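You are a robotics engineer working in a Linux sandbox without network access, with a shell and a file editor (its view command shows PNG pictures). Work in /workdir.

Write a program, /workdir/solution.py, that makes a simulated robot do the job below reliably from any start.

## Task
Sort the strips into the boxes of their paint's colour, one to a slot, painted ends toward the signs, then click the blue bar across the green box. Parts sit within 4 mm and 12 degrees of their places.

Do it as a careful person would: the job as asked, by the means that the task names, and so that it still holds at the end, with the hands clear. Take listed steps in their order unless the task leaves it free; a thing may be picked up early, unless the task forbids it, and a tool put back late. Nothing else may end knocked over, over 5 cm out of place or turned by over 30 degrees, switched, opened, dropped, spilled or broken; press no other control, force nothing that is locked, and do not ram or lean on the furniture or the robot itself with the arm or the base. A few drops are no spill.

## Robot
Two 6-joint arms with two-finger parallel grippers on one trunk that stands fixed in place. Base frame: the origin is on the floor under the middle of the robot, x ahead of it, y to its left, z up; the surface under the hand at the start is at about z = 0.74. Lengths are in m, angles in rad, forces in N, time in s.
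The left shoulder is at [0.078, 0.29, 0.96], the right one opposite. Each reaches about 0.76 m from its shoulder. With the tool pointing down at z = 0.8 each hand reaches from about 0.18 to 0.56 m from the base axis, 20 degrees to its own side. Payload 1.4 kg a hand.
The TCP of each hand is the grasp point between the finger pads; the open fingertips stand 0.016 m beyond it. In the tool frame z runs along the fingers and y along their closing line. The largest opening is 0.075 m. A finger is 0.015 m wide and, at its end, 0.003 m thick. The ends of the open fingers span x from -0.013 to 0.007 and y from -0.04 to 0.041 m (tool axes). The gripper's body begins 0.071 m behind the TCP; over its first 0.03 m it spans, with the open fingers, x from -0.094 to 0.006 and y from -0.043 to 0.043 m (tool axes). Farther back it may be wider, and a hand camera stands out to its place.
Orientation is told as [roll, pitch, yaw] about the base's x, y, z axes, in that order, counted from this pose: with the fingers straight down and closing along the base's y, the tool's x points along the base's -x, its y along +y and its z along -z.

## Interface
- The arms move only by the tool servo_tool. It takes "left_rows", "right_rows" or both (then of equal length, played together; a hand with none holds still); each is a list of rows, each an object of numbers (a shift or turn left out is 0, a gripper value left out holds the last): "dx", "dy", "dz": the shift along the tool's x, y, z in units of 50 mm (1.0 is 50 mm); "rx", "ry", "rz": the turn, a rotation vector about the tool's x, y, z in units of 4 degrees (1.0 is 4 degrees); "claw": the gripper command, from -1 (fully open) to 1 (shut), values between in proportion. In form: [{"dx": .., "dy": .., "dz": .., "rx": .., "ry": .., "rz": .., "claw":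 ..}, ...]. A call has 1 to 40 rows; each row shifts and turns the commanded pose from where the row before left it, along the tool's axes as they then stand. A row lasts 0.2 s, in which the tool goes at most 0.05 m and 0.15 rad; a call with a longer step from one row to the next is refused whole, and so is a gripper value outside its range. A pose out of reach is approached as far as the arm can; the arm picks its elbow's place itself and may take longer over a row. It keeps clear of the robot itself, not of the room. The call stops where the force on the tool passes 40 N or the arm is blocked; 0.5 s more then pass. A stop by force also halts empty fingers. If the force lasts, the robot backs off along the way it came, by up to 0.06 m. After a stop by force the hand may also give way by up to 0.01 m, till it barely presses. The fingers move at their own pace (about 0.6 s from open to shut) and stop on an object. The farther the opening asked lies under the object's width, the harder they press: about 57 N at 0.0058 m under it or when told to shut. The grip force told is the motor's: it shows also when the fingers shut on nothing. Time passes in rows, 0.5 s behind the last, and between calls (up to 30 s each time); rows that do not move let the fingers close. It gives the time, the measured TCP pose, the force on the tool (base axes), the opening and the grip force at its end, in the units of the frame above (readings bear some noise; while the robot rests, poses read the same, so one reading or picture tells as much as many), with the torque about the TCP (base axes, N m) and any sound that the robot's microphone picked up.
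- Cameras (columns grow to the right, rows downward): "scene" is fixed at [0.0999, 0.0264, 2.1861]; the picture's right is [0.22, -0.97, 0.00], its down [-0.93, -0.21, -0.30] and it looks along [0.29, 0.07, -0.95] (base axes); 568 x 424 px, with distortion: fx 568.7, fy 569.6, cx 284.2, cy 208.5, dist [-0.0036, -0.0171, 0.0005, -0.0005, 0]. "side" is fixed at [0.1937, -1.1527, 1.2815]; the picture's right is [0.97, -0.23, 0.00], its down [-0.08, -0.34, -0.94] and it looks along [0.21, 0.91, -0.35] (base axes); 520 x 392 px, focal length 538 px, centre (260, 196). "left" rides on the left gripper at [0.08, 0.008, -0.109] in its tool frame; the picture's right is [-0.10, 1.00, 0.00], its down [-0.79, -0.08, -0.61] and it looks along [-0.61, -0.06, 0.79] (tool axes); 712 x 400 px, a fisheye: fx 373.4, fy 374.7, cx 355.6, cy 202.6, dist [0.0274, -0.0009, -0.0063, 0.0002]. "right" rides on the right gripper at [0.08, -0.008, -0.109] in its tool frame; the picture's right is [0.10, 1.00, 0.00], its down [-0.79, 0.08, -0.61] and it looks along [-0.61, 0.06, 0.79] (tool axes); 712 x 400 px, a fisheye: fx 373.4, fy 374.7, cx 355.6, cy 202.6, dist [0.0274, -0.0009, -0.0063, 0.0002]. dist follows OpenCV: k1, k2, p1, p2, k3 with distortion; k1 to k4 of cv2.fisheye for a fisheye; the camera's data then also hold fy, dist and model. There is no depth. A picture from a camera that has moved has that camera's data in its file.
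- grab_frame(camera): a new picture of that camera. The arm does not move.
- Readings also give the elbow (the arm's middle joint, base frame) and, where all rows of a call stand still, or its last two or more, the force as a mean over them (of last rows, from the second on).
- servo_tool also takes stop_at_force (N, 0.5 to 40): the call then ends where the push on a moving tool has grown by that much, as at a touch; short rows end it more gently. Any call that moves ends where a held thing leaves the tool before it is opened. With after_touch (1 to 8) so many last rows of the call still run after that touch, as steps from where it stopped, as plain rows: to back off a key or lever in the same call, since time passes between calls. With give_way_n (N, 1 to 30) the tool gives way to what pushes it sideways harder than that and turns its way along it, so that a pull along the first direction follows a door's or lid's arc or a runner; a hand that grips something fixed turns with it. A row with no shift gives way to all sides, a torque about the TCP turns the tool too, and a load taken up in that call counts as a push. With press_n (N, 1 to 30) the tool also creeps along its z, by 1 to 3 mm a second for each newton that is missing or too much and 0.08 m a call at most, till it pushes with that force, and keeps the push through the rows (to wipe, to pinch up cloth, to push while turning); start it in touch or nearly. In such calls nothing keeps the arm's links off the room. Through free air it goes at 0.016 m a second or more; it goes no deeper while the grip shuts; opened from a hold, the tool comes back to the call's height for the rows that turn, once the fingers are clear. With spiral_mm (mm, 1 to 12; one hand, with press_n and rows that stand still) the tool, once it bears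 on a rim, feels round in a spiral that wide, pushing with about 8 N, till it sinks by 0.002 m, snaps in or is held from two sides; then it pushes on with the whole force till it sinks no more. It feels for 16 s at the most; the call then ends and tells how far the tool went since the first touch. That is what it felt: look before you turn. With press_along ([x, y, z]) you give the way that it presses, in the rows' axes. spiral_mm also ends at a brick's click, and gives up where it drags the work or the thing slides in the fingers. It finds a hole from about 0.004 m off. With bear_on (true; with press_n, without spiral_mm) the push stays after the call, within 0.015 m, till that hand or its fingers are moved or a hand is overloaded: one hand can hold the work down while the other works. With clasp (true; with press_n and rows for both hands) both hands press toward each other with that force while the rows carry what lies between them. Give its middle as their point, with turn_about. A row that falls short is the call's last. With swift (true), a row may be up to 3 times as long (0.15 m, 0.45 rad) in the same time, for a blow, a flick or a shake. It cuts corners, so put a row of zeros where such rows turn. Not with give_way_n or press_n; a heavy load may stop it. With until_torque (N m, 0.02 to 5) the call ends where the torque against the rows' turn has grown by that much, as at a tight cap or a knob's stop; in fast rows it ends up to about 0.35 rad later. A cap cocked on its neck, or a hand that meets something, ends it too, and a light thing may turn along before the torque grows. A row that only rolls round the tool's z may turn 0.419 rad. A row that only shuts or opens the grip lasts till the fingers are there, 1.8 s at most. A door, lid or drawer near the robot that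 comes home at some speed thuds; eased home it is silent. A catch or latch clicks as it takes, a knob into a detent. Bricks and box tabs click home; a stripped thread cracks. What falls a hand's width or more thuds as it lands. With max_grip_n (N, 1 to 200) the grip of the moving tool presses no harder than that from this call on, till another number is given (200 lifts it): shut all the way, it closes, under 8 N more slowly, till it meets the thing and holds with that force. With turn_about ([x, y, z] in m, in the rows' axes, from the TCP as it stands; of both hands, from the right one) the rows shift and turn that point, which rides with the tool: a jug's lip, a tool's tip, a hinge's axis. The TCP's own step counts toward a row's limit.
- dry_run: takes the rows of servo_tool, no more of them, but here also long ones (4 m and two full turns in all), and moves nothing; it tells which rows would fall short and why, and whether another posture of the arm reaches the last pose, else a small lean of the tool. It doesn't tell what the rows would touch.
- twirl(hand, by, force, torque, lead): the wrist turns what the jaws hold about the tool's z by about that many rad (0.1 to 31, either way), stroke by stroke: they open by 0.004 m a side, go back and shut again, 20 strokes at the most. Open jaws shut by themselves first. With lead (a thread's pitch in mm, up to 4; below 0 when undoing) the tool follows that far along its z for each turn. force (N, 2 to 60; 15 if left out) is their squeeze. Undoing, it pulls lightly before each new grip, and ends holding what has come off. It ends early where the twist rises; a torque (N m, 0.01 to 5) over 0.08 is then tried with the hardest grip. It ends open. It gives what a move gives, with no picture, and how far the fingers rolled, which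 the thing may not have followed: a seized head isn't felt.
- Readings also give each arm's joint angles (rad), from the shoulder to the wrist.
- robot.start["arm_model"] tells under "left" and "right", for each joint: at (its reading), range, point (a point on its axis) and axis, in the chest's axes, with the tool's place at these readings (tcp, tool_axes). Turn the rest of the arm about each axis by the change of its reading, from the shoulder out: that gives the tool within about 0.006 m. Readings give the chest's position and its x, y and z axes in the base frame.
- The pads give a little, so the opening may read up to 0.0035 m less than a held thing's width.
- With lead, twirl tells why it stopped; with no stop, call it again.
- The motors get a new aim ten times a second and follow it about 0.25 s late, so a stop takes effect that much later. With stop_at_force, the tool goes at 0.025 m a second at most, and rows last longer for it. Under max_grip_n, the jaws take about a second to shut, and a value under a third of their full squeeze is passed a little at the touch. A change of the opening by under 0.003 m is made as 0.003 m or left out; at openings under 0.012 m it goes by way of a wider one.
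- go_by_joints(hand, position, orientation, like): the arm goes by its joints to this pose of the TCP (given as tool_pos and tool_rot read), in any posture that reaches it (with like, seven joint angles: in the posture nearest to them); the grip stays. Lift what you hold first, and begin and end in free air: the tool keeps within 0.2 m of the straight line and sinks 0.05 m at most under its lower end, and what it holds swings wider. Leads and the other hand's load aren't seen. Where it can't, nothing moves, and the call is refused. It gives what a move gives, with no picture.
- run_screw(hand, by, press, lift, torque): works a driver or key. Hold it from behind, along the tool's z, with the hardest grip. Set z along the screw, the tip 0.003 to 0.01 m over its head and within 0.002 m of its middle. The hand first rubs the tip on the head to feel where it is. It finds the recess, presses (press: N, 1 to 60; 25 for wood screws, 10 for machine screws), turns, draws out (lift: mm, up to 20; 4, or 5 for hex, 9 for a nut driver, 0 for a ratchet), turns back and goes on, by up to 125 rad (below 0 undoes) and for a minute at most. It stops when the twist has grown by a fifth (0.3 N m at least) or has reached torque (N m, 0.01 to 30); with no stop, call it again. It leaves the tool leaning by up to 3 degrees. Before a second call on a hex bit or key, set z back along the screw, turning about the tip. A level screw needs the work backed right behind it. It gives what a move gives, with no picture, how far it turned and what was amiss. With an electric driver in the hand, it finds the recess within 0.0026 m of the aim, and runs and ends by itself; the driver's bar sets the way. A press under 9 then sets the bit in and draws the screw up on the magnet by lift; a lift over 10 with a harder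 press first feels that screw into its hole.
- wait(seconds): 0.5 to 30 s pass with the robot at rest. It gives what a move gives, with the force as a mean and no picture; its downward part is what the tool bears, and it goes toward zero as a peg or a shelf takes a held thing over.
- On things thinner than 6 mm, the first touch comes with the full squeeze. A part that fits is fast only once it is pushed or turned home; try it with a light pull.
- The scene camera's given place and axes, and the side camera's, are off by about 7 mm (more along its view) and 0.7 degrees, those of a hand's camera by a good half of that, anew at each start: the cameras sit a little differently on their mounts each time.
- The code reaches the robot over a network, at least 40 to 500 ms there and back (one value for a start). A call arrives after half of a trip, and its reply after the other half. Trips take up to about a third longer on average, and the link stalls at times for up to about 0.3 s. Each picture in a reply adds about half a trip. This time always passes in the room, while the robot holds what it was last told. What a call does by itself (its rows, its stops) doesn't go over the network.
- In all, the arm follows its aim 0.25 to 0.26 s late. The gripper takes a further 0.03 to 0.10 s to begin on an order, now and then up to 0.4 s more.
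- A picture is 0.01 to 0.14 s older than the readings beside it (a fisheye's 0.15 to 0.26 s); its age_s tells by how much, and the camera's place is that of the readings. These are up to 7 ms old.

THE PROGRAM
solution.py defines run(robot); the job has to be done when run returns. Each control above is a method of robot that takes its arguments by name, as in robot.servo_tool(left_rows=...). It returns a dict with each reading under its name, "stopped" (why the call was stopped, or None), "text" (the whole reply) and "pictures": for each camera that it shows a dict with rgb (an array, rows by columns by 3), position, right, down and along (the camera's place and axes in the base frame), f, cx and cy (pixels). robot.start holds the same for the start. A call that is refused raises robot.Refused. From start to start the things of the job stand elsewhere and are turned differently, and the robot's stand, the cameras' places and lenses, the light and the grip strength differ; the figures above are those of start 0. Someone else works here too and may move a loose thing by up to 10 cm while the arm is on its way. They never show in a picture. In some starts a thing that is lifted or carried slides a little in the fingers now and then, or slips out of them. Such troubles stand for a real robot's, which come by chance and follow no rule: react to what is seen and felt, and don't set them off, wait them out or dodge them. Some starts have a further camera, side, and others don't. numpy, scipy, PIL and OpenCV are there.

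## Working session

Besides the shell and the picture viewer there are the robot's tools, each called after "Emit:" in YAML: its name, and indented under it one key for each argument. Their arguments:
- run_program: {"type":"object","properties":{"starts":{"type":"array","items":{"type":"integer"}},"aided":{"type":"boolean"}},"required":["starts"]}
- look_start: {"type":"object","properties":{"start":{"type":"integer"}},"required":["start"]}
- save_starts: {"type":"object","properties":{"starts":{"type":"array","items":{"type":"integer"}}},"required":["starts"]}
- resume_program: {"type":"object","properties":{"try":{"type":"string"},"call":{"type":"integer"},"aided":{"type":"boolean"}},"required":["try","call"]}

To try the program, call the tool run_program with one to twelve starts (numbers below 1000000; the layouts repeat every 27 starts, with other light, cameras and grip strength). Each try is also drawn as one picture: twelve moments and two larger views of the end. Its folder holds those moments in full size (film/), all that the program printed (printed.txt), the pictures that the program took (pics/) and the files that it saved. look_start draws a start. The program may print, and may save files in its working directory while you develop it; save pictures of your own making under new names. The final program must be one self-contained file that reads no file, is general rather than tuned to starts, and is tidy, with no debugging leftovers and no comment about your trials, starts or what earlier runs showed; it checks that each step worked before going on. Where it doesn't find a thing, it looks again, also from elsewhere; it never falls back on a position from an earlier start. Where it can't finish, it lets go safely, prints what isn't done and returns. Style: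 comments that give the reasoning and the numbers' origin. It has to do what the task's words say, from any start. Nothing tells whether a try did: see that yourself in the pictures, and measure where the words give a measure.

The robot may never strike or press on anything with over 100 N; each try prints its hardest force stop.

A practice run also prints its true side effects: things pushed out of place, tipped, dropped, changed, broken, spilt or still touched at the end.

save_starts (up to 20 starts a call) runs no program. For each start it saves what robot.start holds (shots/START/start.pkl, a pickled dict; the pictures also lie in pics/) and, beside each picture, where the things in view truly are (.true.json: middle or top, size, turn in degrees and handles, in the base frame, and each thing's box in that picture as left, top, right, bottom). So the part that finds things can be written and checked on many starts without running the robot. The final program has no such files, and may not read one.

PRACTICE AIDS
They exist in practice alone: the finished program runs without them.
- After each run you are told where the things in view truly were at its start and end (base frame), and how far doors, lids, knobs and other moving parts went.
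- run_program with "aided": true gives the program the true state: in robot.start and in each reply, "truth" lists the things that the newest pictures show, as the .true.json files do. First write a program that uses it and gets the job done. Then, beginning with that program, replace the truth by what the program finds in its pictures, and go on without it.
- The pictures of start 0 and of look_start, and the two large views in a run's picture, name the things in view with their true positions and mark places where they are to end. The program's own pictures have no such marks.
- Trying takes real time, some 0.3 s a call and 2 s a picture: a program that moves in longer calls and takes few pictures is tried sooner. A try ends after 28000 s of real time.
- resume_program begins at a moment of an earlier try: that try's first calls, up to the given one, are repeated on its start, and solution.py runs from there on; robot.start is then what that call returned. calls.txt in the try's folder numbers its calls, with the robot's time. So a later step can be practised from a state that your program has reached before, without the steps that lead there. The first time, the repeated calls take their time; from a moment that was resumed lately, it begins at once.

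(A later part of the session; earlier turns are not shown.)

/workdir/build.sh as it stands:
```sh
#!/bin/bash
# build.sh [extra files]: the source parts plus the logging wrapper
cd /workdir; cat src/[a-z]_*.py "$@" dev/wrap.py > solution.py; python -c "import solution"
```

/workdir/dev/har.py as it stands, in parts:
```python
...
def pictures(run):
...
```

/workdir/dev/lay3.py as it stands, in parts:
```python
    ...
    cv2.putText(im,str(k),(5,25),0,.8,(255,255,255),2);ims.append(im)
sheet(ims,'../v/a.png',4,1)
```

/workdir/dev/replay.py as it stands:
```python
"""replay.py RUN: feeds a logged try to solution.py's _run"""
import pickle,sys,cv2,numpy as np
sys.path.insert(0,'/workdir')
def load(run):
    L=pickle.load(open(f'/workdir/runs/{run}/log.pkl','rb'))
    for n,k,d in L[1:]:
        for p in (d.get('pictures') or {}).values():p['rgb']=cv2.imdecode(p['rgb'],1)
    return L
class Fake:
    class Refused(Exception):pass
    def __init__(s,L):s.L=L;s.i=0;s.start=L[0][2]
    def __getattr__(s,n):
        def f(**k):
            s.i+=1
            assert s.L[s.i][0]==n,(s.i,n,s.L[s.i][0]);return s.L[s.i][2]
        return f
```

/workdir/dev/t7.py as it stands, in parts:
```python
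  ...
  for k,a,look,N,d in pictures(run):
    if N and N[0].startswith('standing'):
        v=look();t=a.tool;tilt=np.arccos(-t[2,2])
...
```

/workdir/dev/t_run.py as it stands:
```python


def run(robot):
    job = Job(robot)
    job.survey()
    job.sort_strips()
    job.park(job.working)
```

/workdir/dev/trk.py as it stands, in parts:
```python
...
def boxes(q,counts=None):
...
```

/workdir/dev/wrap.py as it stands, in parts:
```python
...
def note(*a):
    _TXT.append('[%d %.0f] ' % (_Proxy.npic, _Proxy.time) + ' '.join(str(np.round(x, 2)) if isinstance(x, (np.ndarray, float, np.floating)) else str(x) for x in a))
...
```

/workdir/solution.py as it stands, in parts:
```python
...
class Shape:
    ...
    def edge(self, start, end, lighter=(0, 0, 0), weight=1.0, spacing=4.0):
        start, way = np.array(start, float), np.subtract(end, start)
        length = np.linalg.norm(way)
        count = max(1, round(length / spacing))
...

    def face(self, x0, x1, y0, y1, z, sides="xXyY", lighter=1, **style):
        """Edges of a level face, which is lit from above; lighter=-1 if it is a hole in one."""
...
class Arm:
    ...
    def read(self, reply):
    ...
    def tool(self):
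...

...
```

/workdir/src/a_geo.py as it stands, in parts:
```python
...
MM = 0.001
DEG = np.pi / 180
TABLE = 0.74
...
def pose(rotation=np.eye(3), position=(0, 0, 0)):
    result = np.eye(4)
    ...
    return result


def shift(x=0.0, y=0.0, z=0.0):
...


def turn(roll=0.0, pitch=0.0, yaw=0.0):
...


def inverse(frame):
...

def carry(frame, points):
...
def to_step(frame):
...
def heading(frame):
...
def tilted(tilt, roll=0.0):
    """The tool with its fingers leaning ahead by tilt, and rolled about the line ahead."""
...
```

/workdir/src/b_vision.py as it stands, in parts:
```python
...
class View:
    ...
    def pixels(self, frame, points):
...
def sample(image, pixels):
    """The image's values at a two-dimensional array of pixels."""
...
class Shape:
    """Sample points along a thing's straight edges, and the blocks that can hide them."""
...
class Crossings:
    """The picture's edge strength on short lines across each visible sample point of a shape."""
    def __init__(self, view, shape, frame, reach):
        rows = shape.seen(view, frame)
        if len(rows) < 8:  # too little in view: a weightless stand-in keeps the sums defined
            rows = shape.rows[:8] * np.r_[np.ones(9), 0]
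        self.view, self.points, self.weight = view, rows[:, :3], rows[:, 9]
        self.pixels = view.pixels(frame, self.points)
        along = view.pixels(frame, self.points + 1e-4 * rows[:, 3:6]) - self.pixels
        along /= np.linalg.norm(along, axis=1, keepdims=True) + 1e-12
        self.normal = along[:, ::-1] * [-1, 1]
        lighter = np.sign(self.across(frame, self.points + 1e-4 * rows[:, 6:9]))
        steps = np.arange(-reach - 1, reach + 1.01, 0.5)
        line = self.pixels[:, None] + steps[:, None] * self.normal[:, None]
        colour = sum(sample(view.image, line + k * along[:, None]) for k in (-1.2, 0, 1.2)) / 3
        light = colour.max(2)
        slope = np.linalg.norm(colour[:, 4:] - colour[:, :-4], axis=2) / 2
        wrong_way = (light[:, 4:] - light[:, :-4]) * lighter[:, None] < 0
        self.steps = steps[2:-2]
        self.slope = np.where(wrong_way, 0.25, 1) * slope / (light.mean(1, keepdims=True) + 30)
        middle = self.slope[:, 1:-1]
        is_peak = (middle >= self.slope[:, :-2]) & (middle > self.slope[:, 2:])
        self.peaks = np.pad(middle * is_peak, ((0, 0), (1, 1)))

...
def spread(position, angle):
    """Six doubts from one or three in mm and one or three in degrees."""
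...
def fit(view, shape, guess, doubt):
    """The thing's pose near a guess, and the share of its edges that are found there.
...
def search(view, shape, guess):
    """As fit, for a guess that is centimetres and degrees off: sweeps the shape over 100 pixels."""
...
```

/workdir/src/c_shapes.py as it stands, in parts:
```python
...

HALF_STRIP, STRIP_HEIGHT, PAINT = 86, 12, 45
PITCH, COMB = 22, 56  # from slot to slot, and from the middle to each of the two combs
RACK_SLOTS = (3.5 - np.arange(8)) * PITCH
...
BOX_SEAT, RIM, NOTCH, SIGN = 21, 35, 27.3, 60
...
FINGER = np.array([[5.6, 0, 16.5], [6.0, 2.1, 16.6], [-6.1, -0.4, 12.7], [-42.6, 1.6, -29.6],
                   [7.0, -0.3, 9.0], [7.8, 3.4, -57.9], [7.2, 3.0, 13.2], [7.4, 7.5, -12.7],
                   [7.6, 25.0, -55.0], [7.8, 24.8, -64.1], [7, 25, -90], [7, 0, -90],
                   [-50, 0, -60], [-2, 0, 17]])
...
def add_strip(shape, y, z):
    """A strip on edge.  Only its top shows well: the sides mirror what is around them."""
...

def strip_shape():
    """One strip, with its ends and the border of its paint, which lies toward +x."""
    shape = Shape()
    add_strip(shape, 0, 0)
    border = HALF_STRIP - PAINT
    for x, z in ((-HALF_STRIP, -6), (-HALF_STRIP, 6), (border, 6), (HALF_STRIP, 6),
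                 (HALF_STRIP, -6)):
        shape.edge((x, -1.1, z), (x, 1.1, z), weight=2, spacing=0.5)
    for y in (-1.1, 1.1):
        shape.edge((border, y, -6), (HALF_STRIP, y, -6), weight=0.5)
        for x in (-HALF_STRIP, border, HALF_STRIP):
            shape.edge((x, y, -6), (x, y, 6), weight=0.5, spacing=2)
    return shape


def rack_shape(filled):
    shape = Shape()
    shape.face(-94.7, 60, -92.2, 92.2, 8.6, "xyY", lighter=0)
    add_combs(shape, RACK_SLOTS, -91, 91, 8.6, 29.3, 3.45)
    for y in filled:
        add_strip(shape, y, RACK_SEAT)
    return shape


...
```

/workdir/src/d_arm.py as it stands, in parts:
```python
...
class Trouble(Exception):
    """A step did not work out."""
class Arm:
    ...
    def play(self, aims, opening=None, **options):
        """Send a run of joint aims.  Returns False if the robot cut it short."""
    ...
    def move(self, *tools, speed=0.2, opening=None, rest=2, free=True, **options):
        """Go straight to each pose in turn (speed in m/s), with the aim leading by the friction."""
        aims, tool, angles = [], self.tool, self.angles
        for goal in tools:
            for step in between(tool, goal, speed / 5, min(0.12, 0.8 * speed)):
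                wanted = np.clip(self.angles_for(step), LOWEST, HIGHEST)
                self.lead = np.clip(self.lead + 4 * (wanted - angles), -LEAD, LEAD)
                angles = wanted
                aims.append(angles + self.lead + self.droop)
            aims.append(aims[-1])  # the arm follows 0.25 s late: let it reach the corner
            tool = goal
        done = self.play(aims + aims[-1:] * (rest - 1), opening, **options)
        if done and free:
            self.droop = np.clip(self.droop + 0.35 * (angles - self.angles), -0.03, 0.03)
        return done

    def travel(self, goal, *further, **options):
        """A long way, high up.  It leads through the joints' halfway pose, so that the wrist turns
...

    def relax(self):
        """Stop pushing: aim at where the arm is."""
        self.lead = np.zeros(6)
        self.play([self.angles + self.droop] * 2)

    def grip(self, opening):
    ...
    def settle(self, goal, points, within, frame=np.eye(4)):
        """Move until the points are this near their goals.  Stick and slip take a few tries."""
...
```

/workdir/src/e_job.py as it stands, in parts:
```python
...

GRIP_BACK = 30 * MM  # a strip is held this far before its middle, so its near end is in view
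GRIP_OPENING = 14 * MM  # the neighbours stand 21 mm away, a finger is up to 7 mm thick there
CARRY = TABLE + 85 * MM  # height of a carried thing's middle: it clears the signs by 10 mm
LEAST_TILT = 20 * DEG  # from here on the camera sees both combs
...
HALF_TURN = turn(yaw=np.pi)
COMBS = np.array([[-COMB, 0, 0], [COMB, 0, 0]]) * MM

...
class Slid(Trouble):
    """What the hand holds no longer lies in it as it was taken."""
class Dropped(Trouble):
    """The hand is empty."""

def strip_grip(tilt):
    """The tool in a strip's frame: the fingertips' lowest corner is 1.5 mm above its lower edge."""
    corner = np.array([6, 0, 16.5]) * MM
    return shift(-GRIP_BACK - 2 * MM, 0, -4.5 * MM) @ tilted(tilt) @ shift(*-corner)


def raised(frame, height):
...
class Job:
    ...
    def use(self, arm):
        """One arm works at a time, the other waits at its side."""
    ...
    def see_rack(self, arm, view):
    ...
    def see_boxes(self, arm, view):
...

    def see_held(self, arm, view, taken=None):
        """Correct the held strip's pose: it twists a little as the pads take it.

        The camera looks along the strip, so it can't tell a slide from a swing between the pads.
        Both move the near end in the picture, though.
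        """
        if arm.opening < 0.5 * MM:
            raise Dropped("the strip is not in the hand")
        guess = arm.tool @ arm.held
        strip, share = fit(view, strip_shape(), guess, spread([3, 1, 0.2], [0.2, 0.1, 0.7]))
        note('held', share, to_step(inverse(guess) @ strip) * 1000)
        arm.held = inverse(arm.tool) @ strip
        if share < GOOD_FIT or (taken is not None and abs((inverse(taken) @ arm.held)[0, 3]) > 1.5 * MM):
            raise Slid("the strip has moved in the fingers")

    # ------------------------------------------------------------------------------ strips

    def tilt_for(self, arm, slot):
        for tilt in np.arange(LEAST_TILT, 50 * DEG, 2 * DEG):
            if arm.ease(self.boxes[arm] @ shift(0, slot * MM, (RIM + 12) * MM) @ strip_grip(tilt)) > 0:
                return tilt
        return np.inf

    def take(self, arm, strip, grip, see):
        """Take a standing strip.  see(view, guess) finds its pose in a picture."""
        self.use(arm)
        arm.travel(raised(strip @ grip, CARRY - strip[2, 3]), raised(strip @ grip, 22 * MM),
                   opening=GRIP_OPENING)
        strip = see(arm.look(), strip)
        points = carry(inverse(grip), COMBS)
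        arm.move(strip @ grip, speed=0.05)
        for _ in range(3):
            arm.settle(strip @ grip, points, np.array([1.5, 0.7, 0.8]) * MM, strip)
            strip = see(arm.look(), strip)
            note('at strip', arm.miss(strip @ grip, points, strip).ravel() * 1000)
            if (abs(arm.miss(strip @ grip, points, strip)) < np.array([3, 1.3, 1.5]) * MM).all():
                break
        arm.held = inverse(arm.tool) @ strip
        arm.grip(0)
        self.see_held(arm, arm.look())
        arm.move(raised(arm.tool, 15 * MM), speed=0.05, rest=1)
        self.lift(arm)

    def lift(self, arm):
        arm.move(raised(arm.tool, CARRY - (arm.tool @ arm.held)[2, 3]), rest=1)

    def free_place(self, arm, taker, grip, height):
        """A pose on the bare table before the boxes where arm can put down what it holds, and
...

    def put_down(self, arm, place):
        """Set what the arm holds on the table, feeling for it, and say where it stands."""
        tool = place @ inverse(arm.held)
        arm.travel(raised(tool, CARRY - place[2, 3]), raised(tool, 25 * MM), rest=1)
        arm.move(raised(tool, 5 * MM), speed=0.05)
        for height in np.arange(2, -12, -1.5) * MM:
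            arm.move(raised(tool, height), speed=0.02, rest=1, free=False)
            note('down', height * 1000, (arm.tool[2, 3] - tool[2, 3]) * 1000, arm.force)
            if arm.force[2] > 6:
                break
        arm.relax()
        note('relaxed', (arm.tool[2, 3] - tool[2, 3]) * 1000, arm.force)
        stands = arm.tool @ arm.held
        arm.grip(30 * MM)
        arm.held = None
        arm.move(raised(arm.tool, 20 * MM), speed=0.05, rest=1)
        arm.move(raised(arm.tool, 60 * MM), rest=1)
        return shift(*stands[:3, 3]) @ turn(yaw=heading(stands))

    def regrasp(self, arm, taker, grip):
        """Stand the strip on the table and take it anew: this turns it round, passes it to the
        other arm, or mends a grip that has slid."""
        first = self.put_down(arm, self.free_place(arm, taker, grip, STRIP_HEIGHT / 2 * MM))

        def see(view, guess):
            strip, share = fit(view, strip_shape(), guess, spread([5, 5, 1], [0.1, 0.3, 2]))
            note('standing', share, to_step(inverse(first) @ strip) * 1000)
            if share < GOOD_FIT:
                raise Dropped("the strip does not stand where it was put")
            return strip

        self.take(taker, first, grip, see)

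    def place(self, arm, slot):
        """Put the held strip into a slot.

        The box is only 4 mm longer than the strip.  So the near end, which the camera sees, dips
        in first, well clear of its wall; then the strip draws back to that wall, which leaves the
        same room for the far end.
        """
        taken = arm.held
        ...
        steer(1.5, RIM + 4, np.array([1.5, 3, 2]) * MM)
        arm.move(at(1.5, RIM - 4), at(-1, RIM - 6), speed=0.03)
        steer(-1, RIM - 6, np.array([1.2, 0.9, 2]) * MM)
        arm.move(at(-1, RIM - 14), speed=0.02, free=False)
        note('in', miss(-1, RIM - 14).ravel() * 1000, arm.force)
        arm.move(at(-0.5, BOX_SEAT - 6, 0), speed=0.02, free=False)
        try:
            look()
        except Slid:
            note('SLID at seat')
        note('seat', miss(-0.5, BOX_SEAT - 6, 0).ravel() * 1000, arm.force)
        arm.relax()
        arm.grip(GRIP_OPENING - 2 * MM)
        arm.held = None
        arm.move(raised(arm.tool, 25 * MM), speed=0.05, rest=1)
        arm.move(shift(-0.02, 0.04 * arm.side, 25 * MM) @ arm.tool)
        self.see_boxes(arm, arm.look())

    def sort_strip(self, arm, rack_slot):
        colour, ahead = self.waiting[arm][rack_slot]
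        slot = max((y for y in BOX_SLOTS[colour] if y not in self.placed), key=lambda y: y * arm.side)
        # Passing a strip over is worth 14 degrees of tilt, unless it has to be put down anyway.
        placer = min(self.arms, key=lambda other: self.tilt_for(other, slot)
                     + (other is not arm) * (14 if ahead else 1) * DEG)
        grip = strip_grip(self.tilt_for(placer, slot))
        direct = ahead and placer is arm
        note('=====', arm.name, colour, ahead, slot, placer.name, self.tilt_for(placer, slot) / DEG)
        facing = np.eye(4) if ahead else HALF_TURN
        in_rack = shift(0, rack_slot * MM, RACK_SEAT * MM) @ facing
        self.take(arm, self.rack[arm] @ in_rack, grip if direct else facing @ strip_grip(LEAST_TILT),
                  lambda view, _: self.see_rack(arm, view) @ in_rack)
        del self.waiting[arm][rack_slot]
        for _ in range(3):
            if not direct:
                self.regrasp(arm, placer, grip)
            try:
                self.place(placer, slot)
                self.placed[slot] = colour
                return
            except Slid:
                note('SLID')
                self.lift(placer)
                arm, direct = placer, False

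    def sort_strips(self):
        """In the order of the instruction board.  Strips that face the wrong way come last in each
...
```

```bash
cd /workdir/dev; cat > t8.py <<'E'
from har import *
np.set_printoptions(precision=1,suppress=True,linewidth=200)
def shape1():
    shape=Shape();add_strip(shape,0,0);return shape
def prof(v,r):
    xs=np.arange(-110,120,.25);pts=np.c_[xs,0*xs,0*xs+6]*MM
    px=v.pixels(r,pts);c=sample(v.image,px[None])[0];return xs,c,px
import matplotlib;matplotlib.use('Agg');import matplotlib.pyplot as plt
fig,ax=plt.subplots(6,2,figsize=(18,13));ax=ax.ravel();i=0
for run,ks in (('008_start0',(14,15,10,11)),('008_start1',(26,43,44,139,231,232,11,12))):
  for k,a,look,N,d in pictures(run):
    if k in ks:
        v=look();t=a.tool;tilt=np.arccos(-t[2,2])
        g=t@inverse(strip_grip(tilt))
        if N[0].startswith('standing'):
            g=shift(g[0,3],g[1,3],TABLE+.006)@turn(yaw=heading(g))
        else:
            g=shift(g[0,3],g[1,3],TABLE+.026)@turn(yaw=heading(g))
            rack,sh=search(v,rack_shape(RACK_SLOTS),g@shift(0,-.077,-.026));print(sh,rack[2]*1000)
            g=rack@shift(0,.077,.026)
        r,sh=fit(v,shape1(),g,spread([.01,5,.01],[.01,.01,2]))
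        xs,c,px=prof(v,r)
        for j in range(3):ax[i].plot(xs,c[:,j],'rgb'[j])
        ax[i].set_title(f'{run} {k} {N[0][:8]}');ax[i].set_xticks(np.arange(-110,120,10));ax[i].grid();i+=1
plt.tight_layout();plt.savefig('../v/a.png',dpi=90)
E
python t8.py
```

```text
Traceback (most recent call last):
  File "/workdir/dev/t8.py", line 8, in <module>
    import matplotlib;matplotlib.use('Agg');import matplotlib.pyplot as plt
    ^^^^^^^^^^^^^^^^^
ModuleNotFoundError: No module named 'matplotlib'
```

View /workdir/v/a.png

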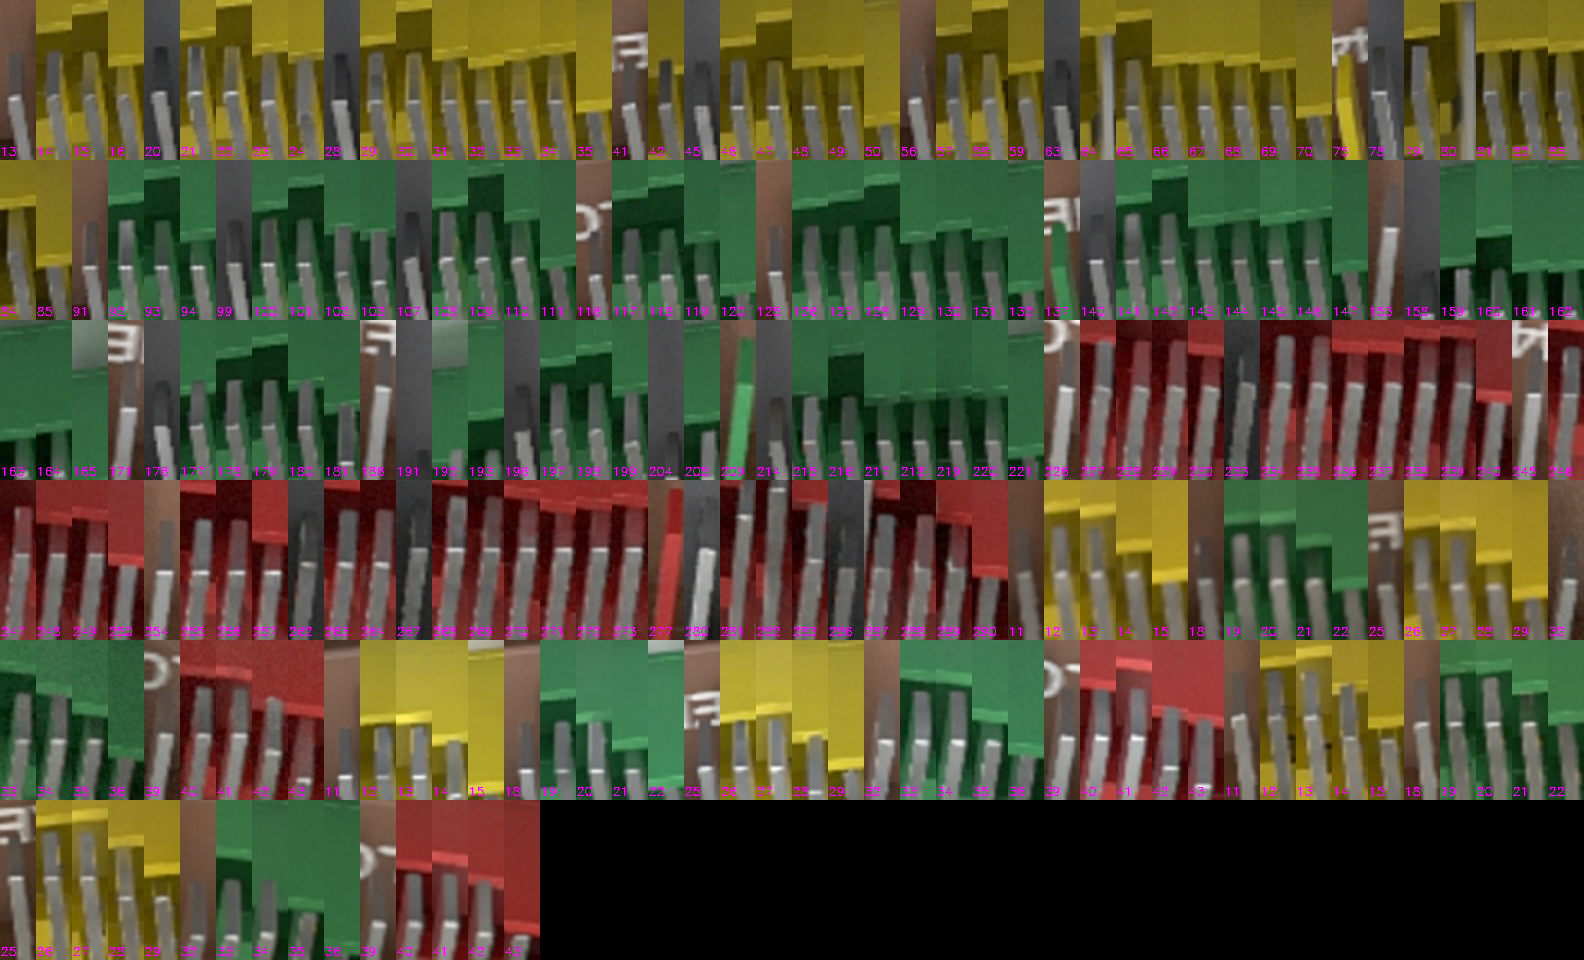

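```bash
cd /workdir/dev; cat > t8.py <<'E'
from har import *
np.set_printoptions(precision=1,suppress=True,linewidth=200)
def shape1():
    shape=Shape();add_strip(shape,0,0);return shape
def feats(v,r):
    xs=np.arange(-110,125,.25);pts=np.c_[xs,0*xs,0*xs+6]*MM
    px=v.pixels(r,pts);c=sample(v.image,px[None])[0]
    sat=gaussian_filter1d(c.max(1)-c.min(1),3);w=gaussian_filter1d(c.min(1),2)
    ds=np.gradient(sat);dw=np.gradient(w)
    f=lambda d,a,b:xs[np.argmax(np.where((xs>a)&(xs<b),d,-1e9))]
    return np.array([f(dw,-92,-74),f(ds,25,65),f(-ds,70,120)])
for run in ('008_start0','008_start1'):
  last=''
  for k,a,look,N,d in pictures(run):
    if not N:continue
    st=N[0].startswith('standing')
    if (st and k<100) or (k in(10,11) and run[-1]=='0') or (k in(10,11,12) and run[-1]=='1'):
        v=look();t=a.tool;tilt=np.arccos(-t[2,2])
        g=t@inverse(strip_grip(tilt))
        if st:
            g=shift(g[0,3],g[1,3],TABLE+.006)@turn(yaw=heading(g))
        else:
            g=shift(g[0,3],g[1,3],TABLE+.026)@turn(yaw=heading(g))
            rack,sh=search(v,rack_shape(RACK_SLOTS),g@shift(0,-.077,-.026));print(sh,rack[2]*1000)
            g=rack@shift(0,.077,.026)
        r,sh=fit(v,shape1(),g,spread([.01,5,.01],[.01,.01,2]))
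        f=feats(v,r);print(k,N[0][:8],f,f-f[0],'cam h',(v.camera[2,3]-r[2,3]-.006)*1000)
E
python t8.py
```

```text
0.9316217177441797 [   2.7    3.4 1000.   738.6]
10 rack 0.9 [-86.   40.8  86.5] [  0.  126.8 172.5] cam h 107.67906854787867
0.9327595787517372 [   0.7    0.3 1000.   738.3]
11 rack 0.9 [-86.   41.   87.2] [  0.  127.  173.2] cam h 85.31569126338401
14 standing [-84.5  46.8  94.8] [  0.  131.2 179.2] cam h 109.28206744961022
15 standing [-89.   40.8  89.2] [  0.  129.8 178.2] cam h 86.43007481146492
20 standing [-78.8  51.8 100.5] [  0.  130.5 179.2] cam h 107.89596553658487
21 standing [-85.8  44.5  92.5] [  0.  130.2 178.2] cam h 84.81784006123027
22 standing [-79.  51.  99.] [  0. 130. 178.] cam h 86.75083052318433
23 standing [-85.8  45.   93.8] [  0.  130.8 179.5] cam h 86.35157410739158
32 standing [-84.8  46.2  94. ] [  0.  131.  178.8] cam h 108.74493575122656
33 standing [-88.8  42.2  89.8] [  0.  131.  178.5] cam h 87.24097978546152
37 standing [-81.8  49.5  98. ] [  0.  131.2 179.8] cam h 105.953433401622
38 standing [-85.8  44.5  92.5] [  0.  130.2 178.2] cam h 84.45716188668051
45 standing [-88.5  30.5  74.2] [  0.  119.  162.8] cam h 108.57188897122761
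0.9470740203396347 [   1.6    6.2 1000.   739.5]
10 rack 0.9 [-86.   40.8  87. ] [  0.  126.8 173. ] cam h 109.25541851004716
0.9595157925470351 [   2.9    7.3 1000.   740.8]
11 rack 0.9 [-86.   40.8  86.2] [  0.  126.8 172.2] cam h 84.8584114279175
0.965596803439668 [   2.2    7.1 1000.   739.4]
12 rack 0.9 [-85.8  40.8  86.8] [  0.  126.5 172.5] cam h 86.5879402444747
17 standing [-79.   52.2 100. ] [  0.  131.2 179. ] cam h 107.28660398773515
18 standing [-89.5  41.5  90.5] [  0. 131. 180.] cam h 84.68479590439604
19 standing [-89.2  40.8  88.5] [  0.  130.  177.8] cam h 82.85341968197247
25 standing [-84.8  46.   94.2] [  0.  130.8 179. ] cam h 108.31656440376037
26 standing [-85.5  46.   94.8] [  0.  131.5 180.2] cam h 84.62934131239408
27 standing [-88.5  42.5  91. ] [  0.  131.  179.5] cam h 81.96993778537399
43 standing [-86.8  43.5  91.2] [  0.  130.2 178. ] cam h 108.70109128019145
44 standing [-85.5  46.   94.2] [  0.  131.5 179.8] cam h 84.98778437539956
60 standing [-79.8  51.5  99. ] [  0.  131.2 178.8] cam h 109.00644762328726
61 standing [-87.5  43.   92.5] [  0.  130.5 180. ] cam h 84.10788739594388
62 standing [-85.2  46.5  95.5] [  0.  131.8 180.8] cam h 83.21256392342835
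76 standing [-89.8  37.8  84.2] [  0.  127.5 174. ] cam h 107.41318214310658
77 standing [-89.2  37.8  84.2] [  0.  127.  173.5] cam h 83.92722846143919
95 standing [-80.8  50.2  98.2] [  0. 131. 179.] cam h 109.83046245683869
96 standing [-78.2  51.8 100.5] [  0.  130.  178.8] cam h 90.42609484362418
97 standing [-74.2  56.8 104.5] [  0.  131.  178.8] cam h 90.1971608879698
98 standing [-85.5  47.   96.2] [  0.  132.5 181.8] cam h 86.76171294961554
```

```bash
cd /workdir && python - <<'E'
p='src/c_shapes.py';s=open(p).read()
i=s.index('def strip_shape');j=s.index('def rack_shape')
s=s[:i]+'''def strip_shape(ends=False):
    """One strip; if asked, with its ends and the border of its paint, which lies toward +x."""
    shape = Shape()
    add_strip(shape, 0, 0)
    if ends:
        shape.face(-HALF_STRIP, HALF_STRIP, -1.1, 1.1, 6, "xX", weight=3, spacing=0.5)
        shape.edge((BORDER, -1.1, 6), (BORDER, 1.1, 6), weight=3, spacing=0.5)
    return shape


def near_end(view, strip):
    """How far along the strip its bare end shows from where it should, and how plainly.

    The end face mirrors its surroundings, but the top is always whiter than it.  The face's lower
    edge lies 7 mm away in the picture, outside the range that is searched.
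    """
    offsets = np.arange(-4.5, 4.5, 0.1)
    points = np.stack(np.broadcast_arrays(offsets - HALF_STRIP, [[-0.4], [0], [0.4]], 6), -1)
    white = sample(view.image, view.pixels(strip, points * MM)).mean(0).min(1)
    rise = gaussian_filter1d(np.log(white + 30), 3, order=1) * 10
    return offsets[np.argmax(rise)] * MM, rise.max()


'''+s[j:]
s=s.replace("HALF_STRIP, STRIP_HEIGHT, PAINT = 86, 12, 45","HALF_STRIP, STRIP_HEIGHT, BORDER = 86, 12, 41  # the paint begins at the border")
open(p,'w').write(s)
E
cat src/[a-e]_*.py dev/t_run.py dev/wrap.py > solution.py
cat > dev/t9.py <<'E'
from har import *
np.set_printoptions(precision=1,suppress=True,linewidth=200)
for run in sys.argv[1:]:
  held=None;line=''
  for k,a,look,N,d in pictures(run):
    if .0005<a.opening<.003:
        v=look();first=held is None
        if first:
            tilt=np.arccos(-a.tool[2,2]);held=inverse(strip_grip(tilt))
        r,sh=fit(v,strip_shape(),a.tool@held,spread([.01,1,.01],[.01,.01,.8]))
        held=inverse(a.tool)@r
        o,st=near_end(v,r)
        if first: held=held@shift(o);line='%d:'%k
        line+=' (%.2f %.1f %.2f)'%(sh,o*1000,st)
    elif held is not None: print(line);held=None
E
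cd dev; python t9.py 008_start0 008_start1 007_start0 007_start2 007_start5
```

```text
12: (1.00 -3.4 0.44) (0.46 -0.1 0.41)
16: (1.00 -4.2 0.25) (0.42 -0.5 0.21) (0.35 -0.5 0.48) (0.53 -0.6 0.65)
24: (1.00 -0.5 0.54) (0.44 -0.2 0.17) (0.37 -0.1 0.48) (0.46 -0.1 0.53)
30: (1.00 -3.0 0.47) (0.50 -0.3 0.09)
34: (1.00 -3.4 0.77) (0.67 -0.3 0.26) (0.76 -1.1 0.09)
39: (0.95 -0.5 0.53) (0.31 -0.3 0.40)
43: (1.00 -1.8 0.60) (0.38 -0.0 0.40)
13: (0.95 -1.2 0.83) (0.53 -0.1 0.47) (0.49 -0.2 0.58) (0.68 -0.2 0.64)
20: (0.95 -3.1 0.96) (0.50 -0.1 0.65) (0.52 -0.1 0.86) (0.58 1.5 0.60) (0.61 -3.9 0.22)
28: (0.98 -1.8 1.01) (0.52 -0.0 0.45) (0.54 -0.0 0.69) (0.51 -0.0 0.69) (0.55 -0.0 0.74) (0.52 -0.0 0.74) (0.52 -0.0 0.73) (0.62 1.7 0.49)
41: (1.00 0.2 0.81) (0.56 -0.0 0.68)
45: (1.00 -0.1 0.75) (0.58 -0.0 0.91) (0.45 -0.0 0.78) (0.52 -0.0 0.98) (0.48 -0.0 0.99) (0.71 3.0 0.42)
56: (1.00 -1.1 0.83) (0.50 0.1 0.45) (0.58 0.1 0.58) (0.69 -0.0 0.69)
63: (0.90 -0.8 0.82) (0.61 -0.0 0.77) (0.50 -0.0 0.64) (0.69 -0.0 0.77) (0.55 -0.0 0.82) (0.55 -0.0 0.77) (0.53 -0.1 0.84) (0.77 0.1 0.33)
75: (0.95 -0.7 0.49)
78: (1.00 -2.1 0.93) (0.72 -3.9 0.10) (0.69 -0.0 0.28) (0.77 -0.0 0.54) (0.77 -0.1 0.26) (0.80 -0.1 0.30) (0.79 -0.1 0.25) (0.93 2.2 0.59)
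91: (1.00 0.4 0.89) (0.81 -0.0 0.89) (0.85 -0.0 1.01) (0.91 -0.0 1.13)
99: (0.95 -0.3 0.80) (0.82 -0.0 0.99) (0.88 -0.0 0.80) (0.86 1.6 0.50) (0.83 3.1 0.69)
107: (1.00 -2.0 0.77) (0.80 -0.2 0.79) (0.82 -0.2 0.85) (0.89 -0.2 0.87) (0.96 1.5 0.34)
116: (0.95 2.1 0.90) (0.66 -0.1 0.74) (0.78 -0.1 0.89) (0.87 -0.1 0.93) (0.91 3.3 0.31)
125: (1.00 1.7 0.96) (0.69 -0.0 0.19) (0.68 -0.0 0.26) (0.67 0.1 0.43) (0.79 0.1 0.58) (0.81 0.1 0.46) (0.77 0.1 0.52) (0.89 3.7 0.32)
137: (0.95 0.9 0.27)
140: (0.95 -0.7 0.99) (0.70 -0.0 0.63) (0.82 -0.0 0.54) (0.89 -0.0 0.69) (0.88 -0.0 0.67) (0.87 -0.0 0.69) (0.86 -0.0 0.64) (0.96 2.1 0.32)
153: (1.00 -0.0 0.97)
158: (0.80 -1.6 0.01) (0.69 3.2 0.22) (0.64 -1.7 0.17) (0.67 3.9 0.15) (0.67 3.8 0.15) (0.62 1.2 0.03) (0.68 4.0 0.14) (0.57 -4.0 0.07)
171: (1.00 3.4 0.92)
176: (1.00 1.1 0.87) (0.77 -0.1 0.66) (0.79 -0.1 0.52) (0.79 -0.1 0.54) (0.79 -0.0 0.65) (0.90 -4.0 0.20)
186: (1.00 -0.1 0.93)
191: (0.61 -3.5 0.02) (0.60 1.6 0.06) (0.60 1.6 0.03)
196: (0.95 0.8 0.71) (0.81 -0.5 0.41) (0.86 -0.6 0.56) (0.88 1.6 0.50)
204: (0.85 -1.4 0.02) (0.63 4.0 0.59)
209: (1.00 -0.5 0.51)
214: (0.95 4.0 0.39) (0.99 3.2 0.07) (0.75 -0.0 0.78) (0.91 -0.0 0.88) (0.82 -0.0 0.81) (0.79 -0.0 0.87) (0.81 -0.0 0.54) (0.94 2.7 0.21)
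226: (1.00 0.1 0.94) (0.80 -0.1 0.42) (0.78 -0.1 0.71) (0.83 -0.1 0.71) (0.91 -0.1 0.87)
233: (1.00 -1.4 0.67) (0.85 -0.0 0.49) (0.84 -0.0 0.55) (0.93 -0.0 0.94) (0.89 -0.1 0.94) (0.83 -0.0 0.75) (0.83 -0.0 0.56) (0.98 3.0 0.56)
245: (0.91 1.0 0.96) (0.69 -0.0 0.51) (0.72 -0.0 0.74) (0.82 -0.0 0.95) (0.79 -0.0 0.83) (0.97 1.9 0.61)
254: (1.00 2.3 0.99) (0.69 -0.0 0.70) (0.79 -0.1 0.86) (0.88 -0.1 1.16)
262: (1.00 -0.3 0.83) (0.75 -0.0 0.80) (0.74 -0.0 0.83)
267: (1.00 -2.2 0.85) (0.82 -0.0 0.85) (0.73 -0.0 0.74) (0.83 -0.0 0.68) (0.94 -0.0 1.07) (0.94 -0.0 1.03) (0.91 -0.0 1.01)
277: (1.00 -2.2 0.64)
280: (1.00 -1.8 0.97) (0.95 0.6 0.23) (0.56 -2.0 0.21) (0.85 1.6 0.47)
286: (1.00 1.1 0.59) (0.67 -0.0 0.28) (0.78 -0.0 0.44) (0.80 -0.1 0.55) (1.00 1.4 0.36)
11: (0.95 -1.1 0.50) (0.43 -0.1 0.53) (0.67 -0.1 0.55) (0.62 -0.2 0.97) (0.72 1.4 0.34)
18: (1.00 -0.1 0.67) (0.65 -0.0 0.61) (0.65 -0.0 0.53) (0.82 -0.0 0.88) (0.86 -0.3 0.17)
25: (1.00 0.8 0.64) (0.42 -0.1 0.20) (0.62 -0.0 0.45) (0.55 -0.1 0.86) (0.64 1.9 0.30)
32: (0.95 0.3 0.85) (0.71 -0.1 0.57) (0.70 -0.1 0.71) (0.70 -0.1 1.12) (0.82 3.1 0.28)
39: (0.90 -1.0 0.86) (0.75 -0.0 0.76) (0.86 -0.0 0.66) (0.61 2.8 0.58) (0.80 0.7 0.18)
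11: (1.00 1.1 0.98) (0.52 0.1 0.32) (0.50 0.1 0.47) (0.53 3.5 0.54) (0.38 1.3 0.46)
18: (1.00 0.2 0.98) (0.60 -0.0 0.48) (0.60 -0.0 0.63) (0.82 -0.0 1.00) (0.78 3.3 0.32)
25: (1.00 -0.3 1.00) (0.66 -0.0 0.66) (0.51 0.1 0.47) (0.62 4.1 0.21) (0.61 1.1 0.47)
32: (0.95 2.0 0.90) (0.72 -0.0 0.66) (0.74 -0.0 0.84) (0.83 0.1 1.00) (1.00 2.6 0.31)
39: (0.85 1.7 0.92) (0.62 -0.0 0.77) (0.76 -0.0 0.85) (0.86 -4.2 0.23) (0.77 -3.3 0.28)
11: (1.00 -1.5 0.78) (0.66 -0.0 0.36) (0.58 0.1 0.52) (0.58 3.6 0.50) (0.61 3.9 1.08)
18: (1.00 -0.2 0.87) (0.76 -0.0 0.64) (0.78 -0.0 0.77) (0.83 -0.0 1.14) (0.89 -1.8 0.28)
25: (1.00 -1.1 0.98) (0.61 -0.0 0.53) (0.72 -0.0 0.58) (0.71 3.4 0.52) (0.71 3.3 1.36)
32: (1.00 -0.8 0.71) (0.63 -0.0 0.76) (0.86 -0.5 0.69) (0.85 -3.7 0.52) (0.86 3.1 0.24)
39: (1.00 1.0 0.81) (0.76 -0.0 0.67) (0.92 -0.0 0.76) (0.87 1.8 0.52) (0.97 2.3 0.90)
```

```bash
cd /workdir && python - <<'E'
p='src/b_vision.py';s=open(p).read()
s=s.replace('''        light = colour.max(2)
''','''        light, white = colour.max(2), colour.min(2)
''')
s=s.replace('''        wrong_way = (light[:, 4:] - light[:, :-4]) * lighter[:, None] < 0
''','''        # Bare metal counts as lighter than paint if it is clearly whiter.
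        wrong_way = (((light[:, 4:] - light[:, :-4]) * lighter[:, None] < 0)
                     & ((white[:, 4:] - white[:, :-4]) * lighter[:, None] < 12))
''')
open(p,'w').write(s)

p='src/e_job.py';s=open(p).read()
s=s.replace('''def strip_grip(tilt):
    """The tool in a strip's frame: the fingertips' lowest corner is 1.5 mm above its lower edge."""
    corner = np.array([6, 0, 16.5]) * MM
    return shift(-GRIP_BACK - 2 * MM, 0, -4.5 * MM) @ tilted(tilt) @ shift(*-corner)
''','''def strip_grip(tilt):
    """The tool in a strip's frame: the fingertips' lowest corner is 1 mm above its lower edge."""
    return shift(-GRIP_BACK, 0, -5 * MM) @ tilted(tilt) @ shift(*-TIP)
''')
s=s.replace("GRIP_BACK = 30 * MM ","GRIP_BACK = 32 * MM ")
s=s.replace("COMBS = np","TIP = FINGER[0] * MM\nCOMBS = np")
i=s.index('    def see_held');j=s.index('    # ------------------------------------------------------------------------------ strips')
s=s[:i]+'''    def see_held(self, arm, view):
        """Correct the held strip's pose: it twists a little as the pads take it.

        The camera looks along the strip, so it can't tell a slide from a swing between the pads.
        Both move the near end in the picture, though.
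        """
        guess = arm.tool @ arm.held
        strip, share = fit(view, strip_shape(), guess, spread([0.01, 1, 0.01], [0.01, 0.01, 0.8]))
        offset, plainness = near_end(view, strip)
        note('held', share, to_step(inverse(guess) @ strip)[[1, 5]] * 1000, offset * 1000, plainness)
        if share < 0.4 or (abs(offset) > 1.2 * MM and plainness > 0.18):
            raise Slid("the strip has moved in the fingers")
        arm.held = inverse(arm.tool) @ strip

    def check_grip(self, arm):
        """Shut on a strip the fingers read 1 mm, on nothing 0."""
        if arm.opening < 0.5 * MM:
            arm.held = None
            raise Dropped("the hand is empty")

'''+s[j:]
i=s.index('    def take(');j=s.index('    def lift')
s=s[:i]+'''    def reach_for(self, arm, strip, grip, see):
        """Bring the open fingers round a standing strip.  see(view, guess) finds its pose."""
        self.use(arm)
        arm.travel(raised(strip @ grip, CARRY - strip[2, 3]), raised(strip @ grip, 45 * MM),
                   opening=GRIP_OPENING, rest=0)
        arm.move(raised(strip @ grip, 22 * MM), speed=0.06)
        strip = see(arm.look(), strip)
        for _ in range(4):
            arm.move(strip @ grip, speed=0.05)
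            view = arm.look()
            strip = see(view, strip)
            miss = arm.miss(strip @ grip, carry(inverse(grip), COMBS * 0.7), strip)
            note('at strip', miss.ravel() * 1000)
            if (abs(miss) < np.array([3, 1.3, 2]) * MM).all():
                break
        return strip, view

    def take(self, arm, strip, view):
        """Shut the fingers on the strip that this view shows between them, and lift it."""
        offset, plainness = near_end(view, strip)
        note('end', offset * 1000, plainness)
        if plainness > 0.18 and (inverse(strip) @ arm.tool)[0, 3] < 0:
            strip = strip @ shift(offset)
        arm.held = inverse(arm.tool) @ strip
        arm.grip(0)
        self.check_grip(arm)
        arm.move(raised(arm.tool, 15 * MM), speed=0.05, rest=0)
        self.lift(arm)

'''+s[j:]
s=s.replace('''(arm.tool @ arm.held)[2, 3]), rest=1)
''','''(arm.tool @ arm.held)[2, 3]), rest=0)
        self.check_grip(arm)
''')
i=s.index('    def put_down');j=s.index('    def sort_strip(')
s=s[:i]+'''    def put_down(self, arm, place):
        """Set what the arm holds on the table, and say where it stands."""
        tool = place @ inverse(arm.held)
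        arm.travel(raised(tool, CARRY - place[2, 3]), raised(tool, 25 * MM), rest=0)
        arm.move(raised(tool, 3 * MM), speed=0.05, rest=1)
        self.check_grip(arm)
        arm.press(10)  # this also swings a slanting strip flat
        arm.relax()
        stands = arm.tool @ arm.held
        note('stands', to_step(inverse(place) @ stands) * 1000, arm.force)
        # Fingers that are 2 mm away on each side keep a wobbling strip from tipping over.
        arm.grip(6 * MM)
        note('cage', arm.opening * 1000)
        arm.grip(24 * MM)
        arm.held = None
        arm.move(raised(arm.tool, 20 * MM), speed=0.05, rest=0)
        arm.move(raised(arm.tool, 60 * MM), rest=0)
        return shift(*stands[:3, 3]) @ turn(yaw=heading(stands))

    def regrasp(self, arm, taker, grip):
        """Stand the strip on the table and take it anew: this turns it round, passes it to the
        other arm, or mends a grip that has slid."""
        first = self.put_down(arm, self.free_place(arm, taker, grip, STRIP_HEIGHT / 2 * MM))

        def see(view, guess, doubt=spread([6, 6, 1], [0.1, 1, 2])):
            strip, share = fit(view, strip_shape(ends=True), guess, doubt)
            note('standing', share, to_step(inverse(first) @ strip) * 1000)
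            if share < 0.7:
                raise Dropped("the strip does not stand where it was put")
            return strip

        strip, _ = self.reach_for(taker, first, grip, see)
        # Seen from above, a lone strip's height is uncertain.  Fingertips on the table settle it.
        taker.press(4)
        view = taker.look()
        for _ in range(2):
            tip = carry(inverse(strip) @ taker.tool, TIP)
            strip = see(view, strip @ shift(z=tip[2] + STRIP_HEIGHT / 2 * MM),
                        spread([3, 2, 0.05], [0.1, 1, 1]))
        self.take(taker, strip, view)

    def place(self, arm, slot):
        """Put the held strip into a slot.

        The box is only 4 mm longer than the strip.  So the near end, which the camera sees, dips
        in first, well clear of its wall; then the strip draws back to that wall, which leaves the
        same room for the far end.
        """
        def at(x, height, slope=3.5 * DEG):
            """The tool with the lower corner of the strip's near end at this height."""
            corner = shift(-HALF_STRIP * MM, 0, -STRIP_HEIGHT / 2 * MM)
            return (self.boxes[arm] @ shift((x - HALF_STRIP) * MM, slot * MM, height * MM)
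                    @ turn(pitch=-slope) @ inverse(corner) @ inverse(arm.held))

        def look():
            self.check_grip(arm)
            view = arm.look()
            self.see_boxes(arm, view)
            self.see_held(arm, view)

        def miss(*where):
            return arm.miss(at(*where), carry(arm.held, COMBS), self.boxes[arm])

        arm.travel(at(-25, 68), rest=0)
        arm.move(at(-4, RIM + 10), speed=0.07)
        look()
        arm.move(at(2.3, RIM + 4), speed=0.04)
        arm.settle(at(2.3, RIM + 4), carry(arm.held, COMBS), np.array([1.2, 2, 2]) * MM)
        arm.move(at(2.3, RIM - 4), at(-1.5, RIM - 6), speed=0.025, free=False)
        for _ in range(6):
            look()
            off = miss(-1.5, RIM - 6)
            note('steer', off.ravel() * 1000, arm.force)
            if (abs(off[:, 1]) < 1 * MM).all() and off[0, 0] < 1.2 * MM:
                break
            arm.move(at(-1.5, RIM - 6), speed=0.03, free=arm.force[2] < 3)
        arm.move(at(-1.5, RIM - 14), at(-1, BOX_SEAT - 6.5, 0), speed=0.02, free=False)
        self.check_grip(arm)
        self.see_boxes(arm, arm.look())
        off = miss(-1, BOX_SEAT - 6, 0)
        note('seat', off.ravel() * 1000, arm.force)
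        if off[0, 2] > 3 * MM:
            raise Slid("the strip does not go in")
        arm.relax()
        arm.grip(GRIP_OPENING - 2 * MM)
        arm.held = None
        arm.move(raised(arm.tool, 25 * MM), speed=0.05, rest=0)
        arm.move(shift(0, 0.04 * arm.side, 25 * MM) @ arm.tool, speed=0.1)
        view = arm.look()
        self.see_boxes(arm, view)
        seat = self.boxes[arm] @ shift(0, slot * MM, BOX_SEAT * MM)
        note('seated', Crossings(view, strip_shape(), seat, 3).share(1.5))

'''+s[j:]
s=s.replace('''        self.take(arm, self.rack[arm] @ in_rack, grip if direct else facing @ strip_grip(LEAST_TILT),
                  lambda view, _: self.see_rack(arm, view) @ in_rack)
''','''        self.take(arm, *self.reach_for(arm, self.rack[arm] @ in_rack,
                                       grip if direct else facing @ strip_grip(LEAST_TILT),
                                       lambda view, _: self.see_rack(arm, view) @ in_rack))
''')
s=s.replace('''                arm, direct = placer, False
''','''                arm, direct = placer, False
        raise Trouble("a strip does not go into its slot")
''')
s=s.replace("note('SLID')","note('SLID', trouble)").replace("except Slid:\n                note('SLID', trouble)","except Slid as trouble:\n                note('SLID', trouble)")
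open(p,'w').write(s)

p='src/d_arm.py';s=open(p).read()
s=s.replace('''        done = self.play(aims + aims[-1:] * (rest - 1), opening, **options)
        if done and free:''','''        done = self.play(aims[:-1] + aims[-1:] * rest, opening, **options)
        if done and free and rest:''')
s=s.replace('''    def relax(self):''','''    def press(self, force, depth=14 * MM):
        """Go down in small steps until something pushes back so hard.  Says whether it did."""
        start = self.tool
        for down in np.arange(2 * MM, depth, 1.5 * MM):
            self.move(shift(z=-down) @ start, speed=0.02, rest=1, free=False)
            note('press', down * 1000, (self.tool[2, 3] - start[2, 3]) * 1000, self.force)
            if self.force[2] > force:
                return True
        return False

    def relax(self):''')
open(p,'w').write(s)
E
./build.sh dev/t_run.py; cd dev; python t9.py 008_start0 | head -8
```

```text
12: (1.00 -4.1 0.36) (0.95 -0.2 0.41)
16: (1.00 -4.5 -0.00) (1.00 -1.0 0.21) (1.00 -1.0 0.49) (1.00 -1.1 0.66)
24: (1.00 -1.3 0.54) (0.90 -0.2 0.20) (0.90 -0.2 0.50) (1.00 -0.2 0.54)
30: (1.00 -3.9 0.46) (0.55 -0.1 0.26)
34: (1.00 -4.1 0.68) (0.65 -0.4 0.26) (0.82 -0.3 0.52)
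39: (1.00 -1.4 0.53) (0.90 -0.2 0.40)
43: (1.00 -2.6 0.60) (0.50 2.7 0.02)
```

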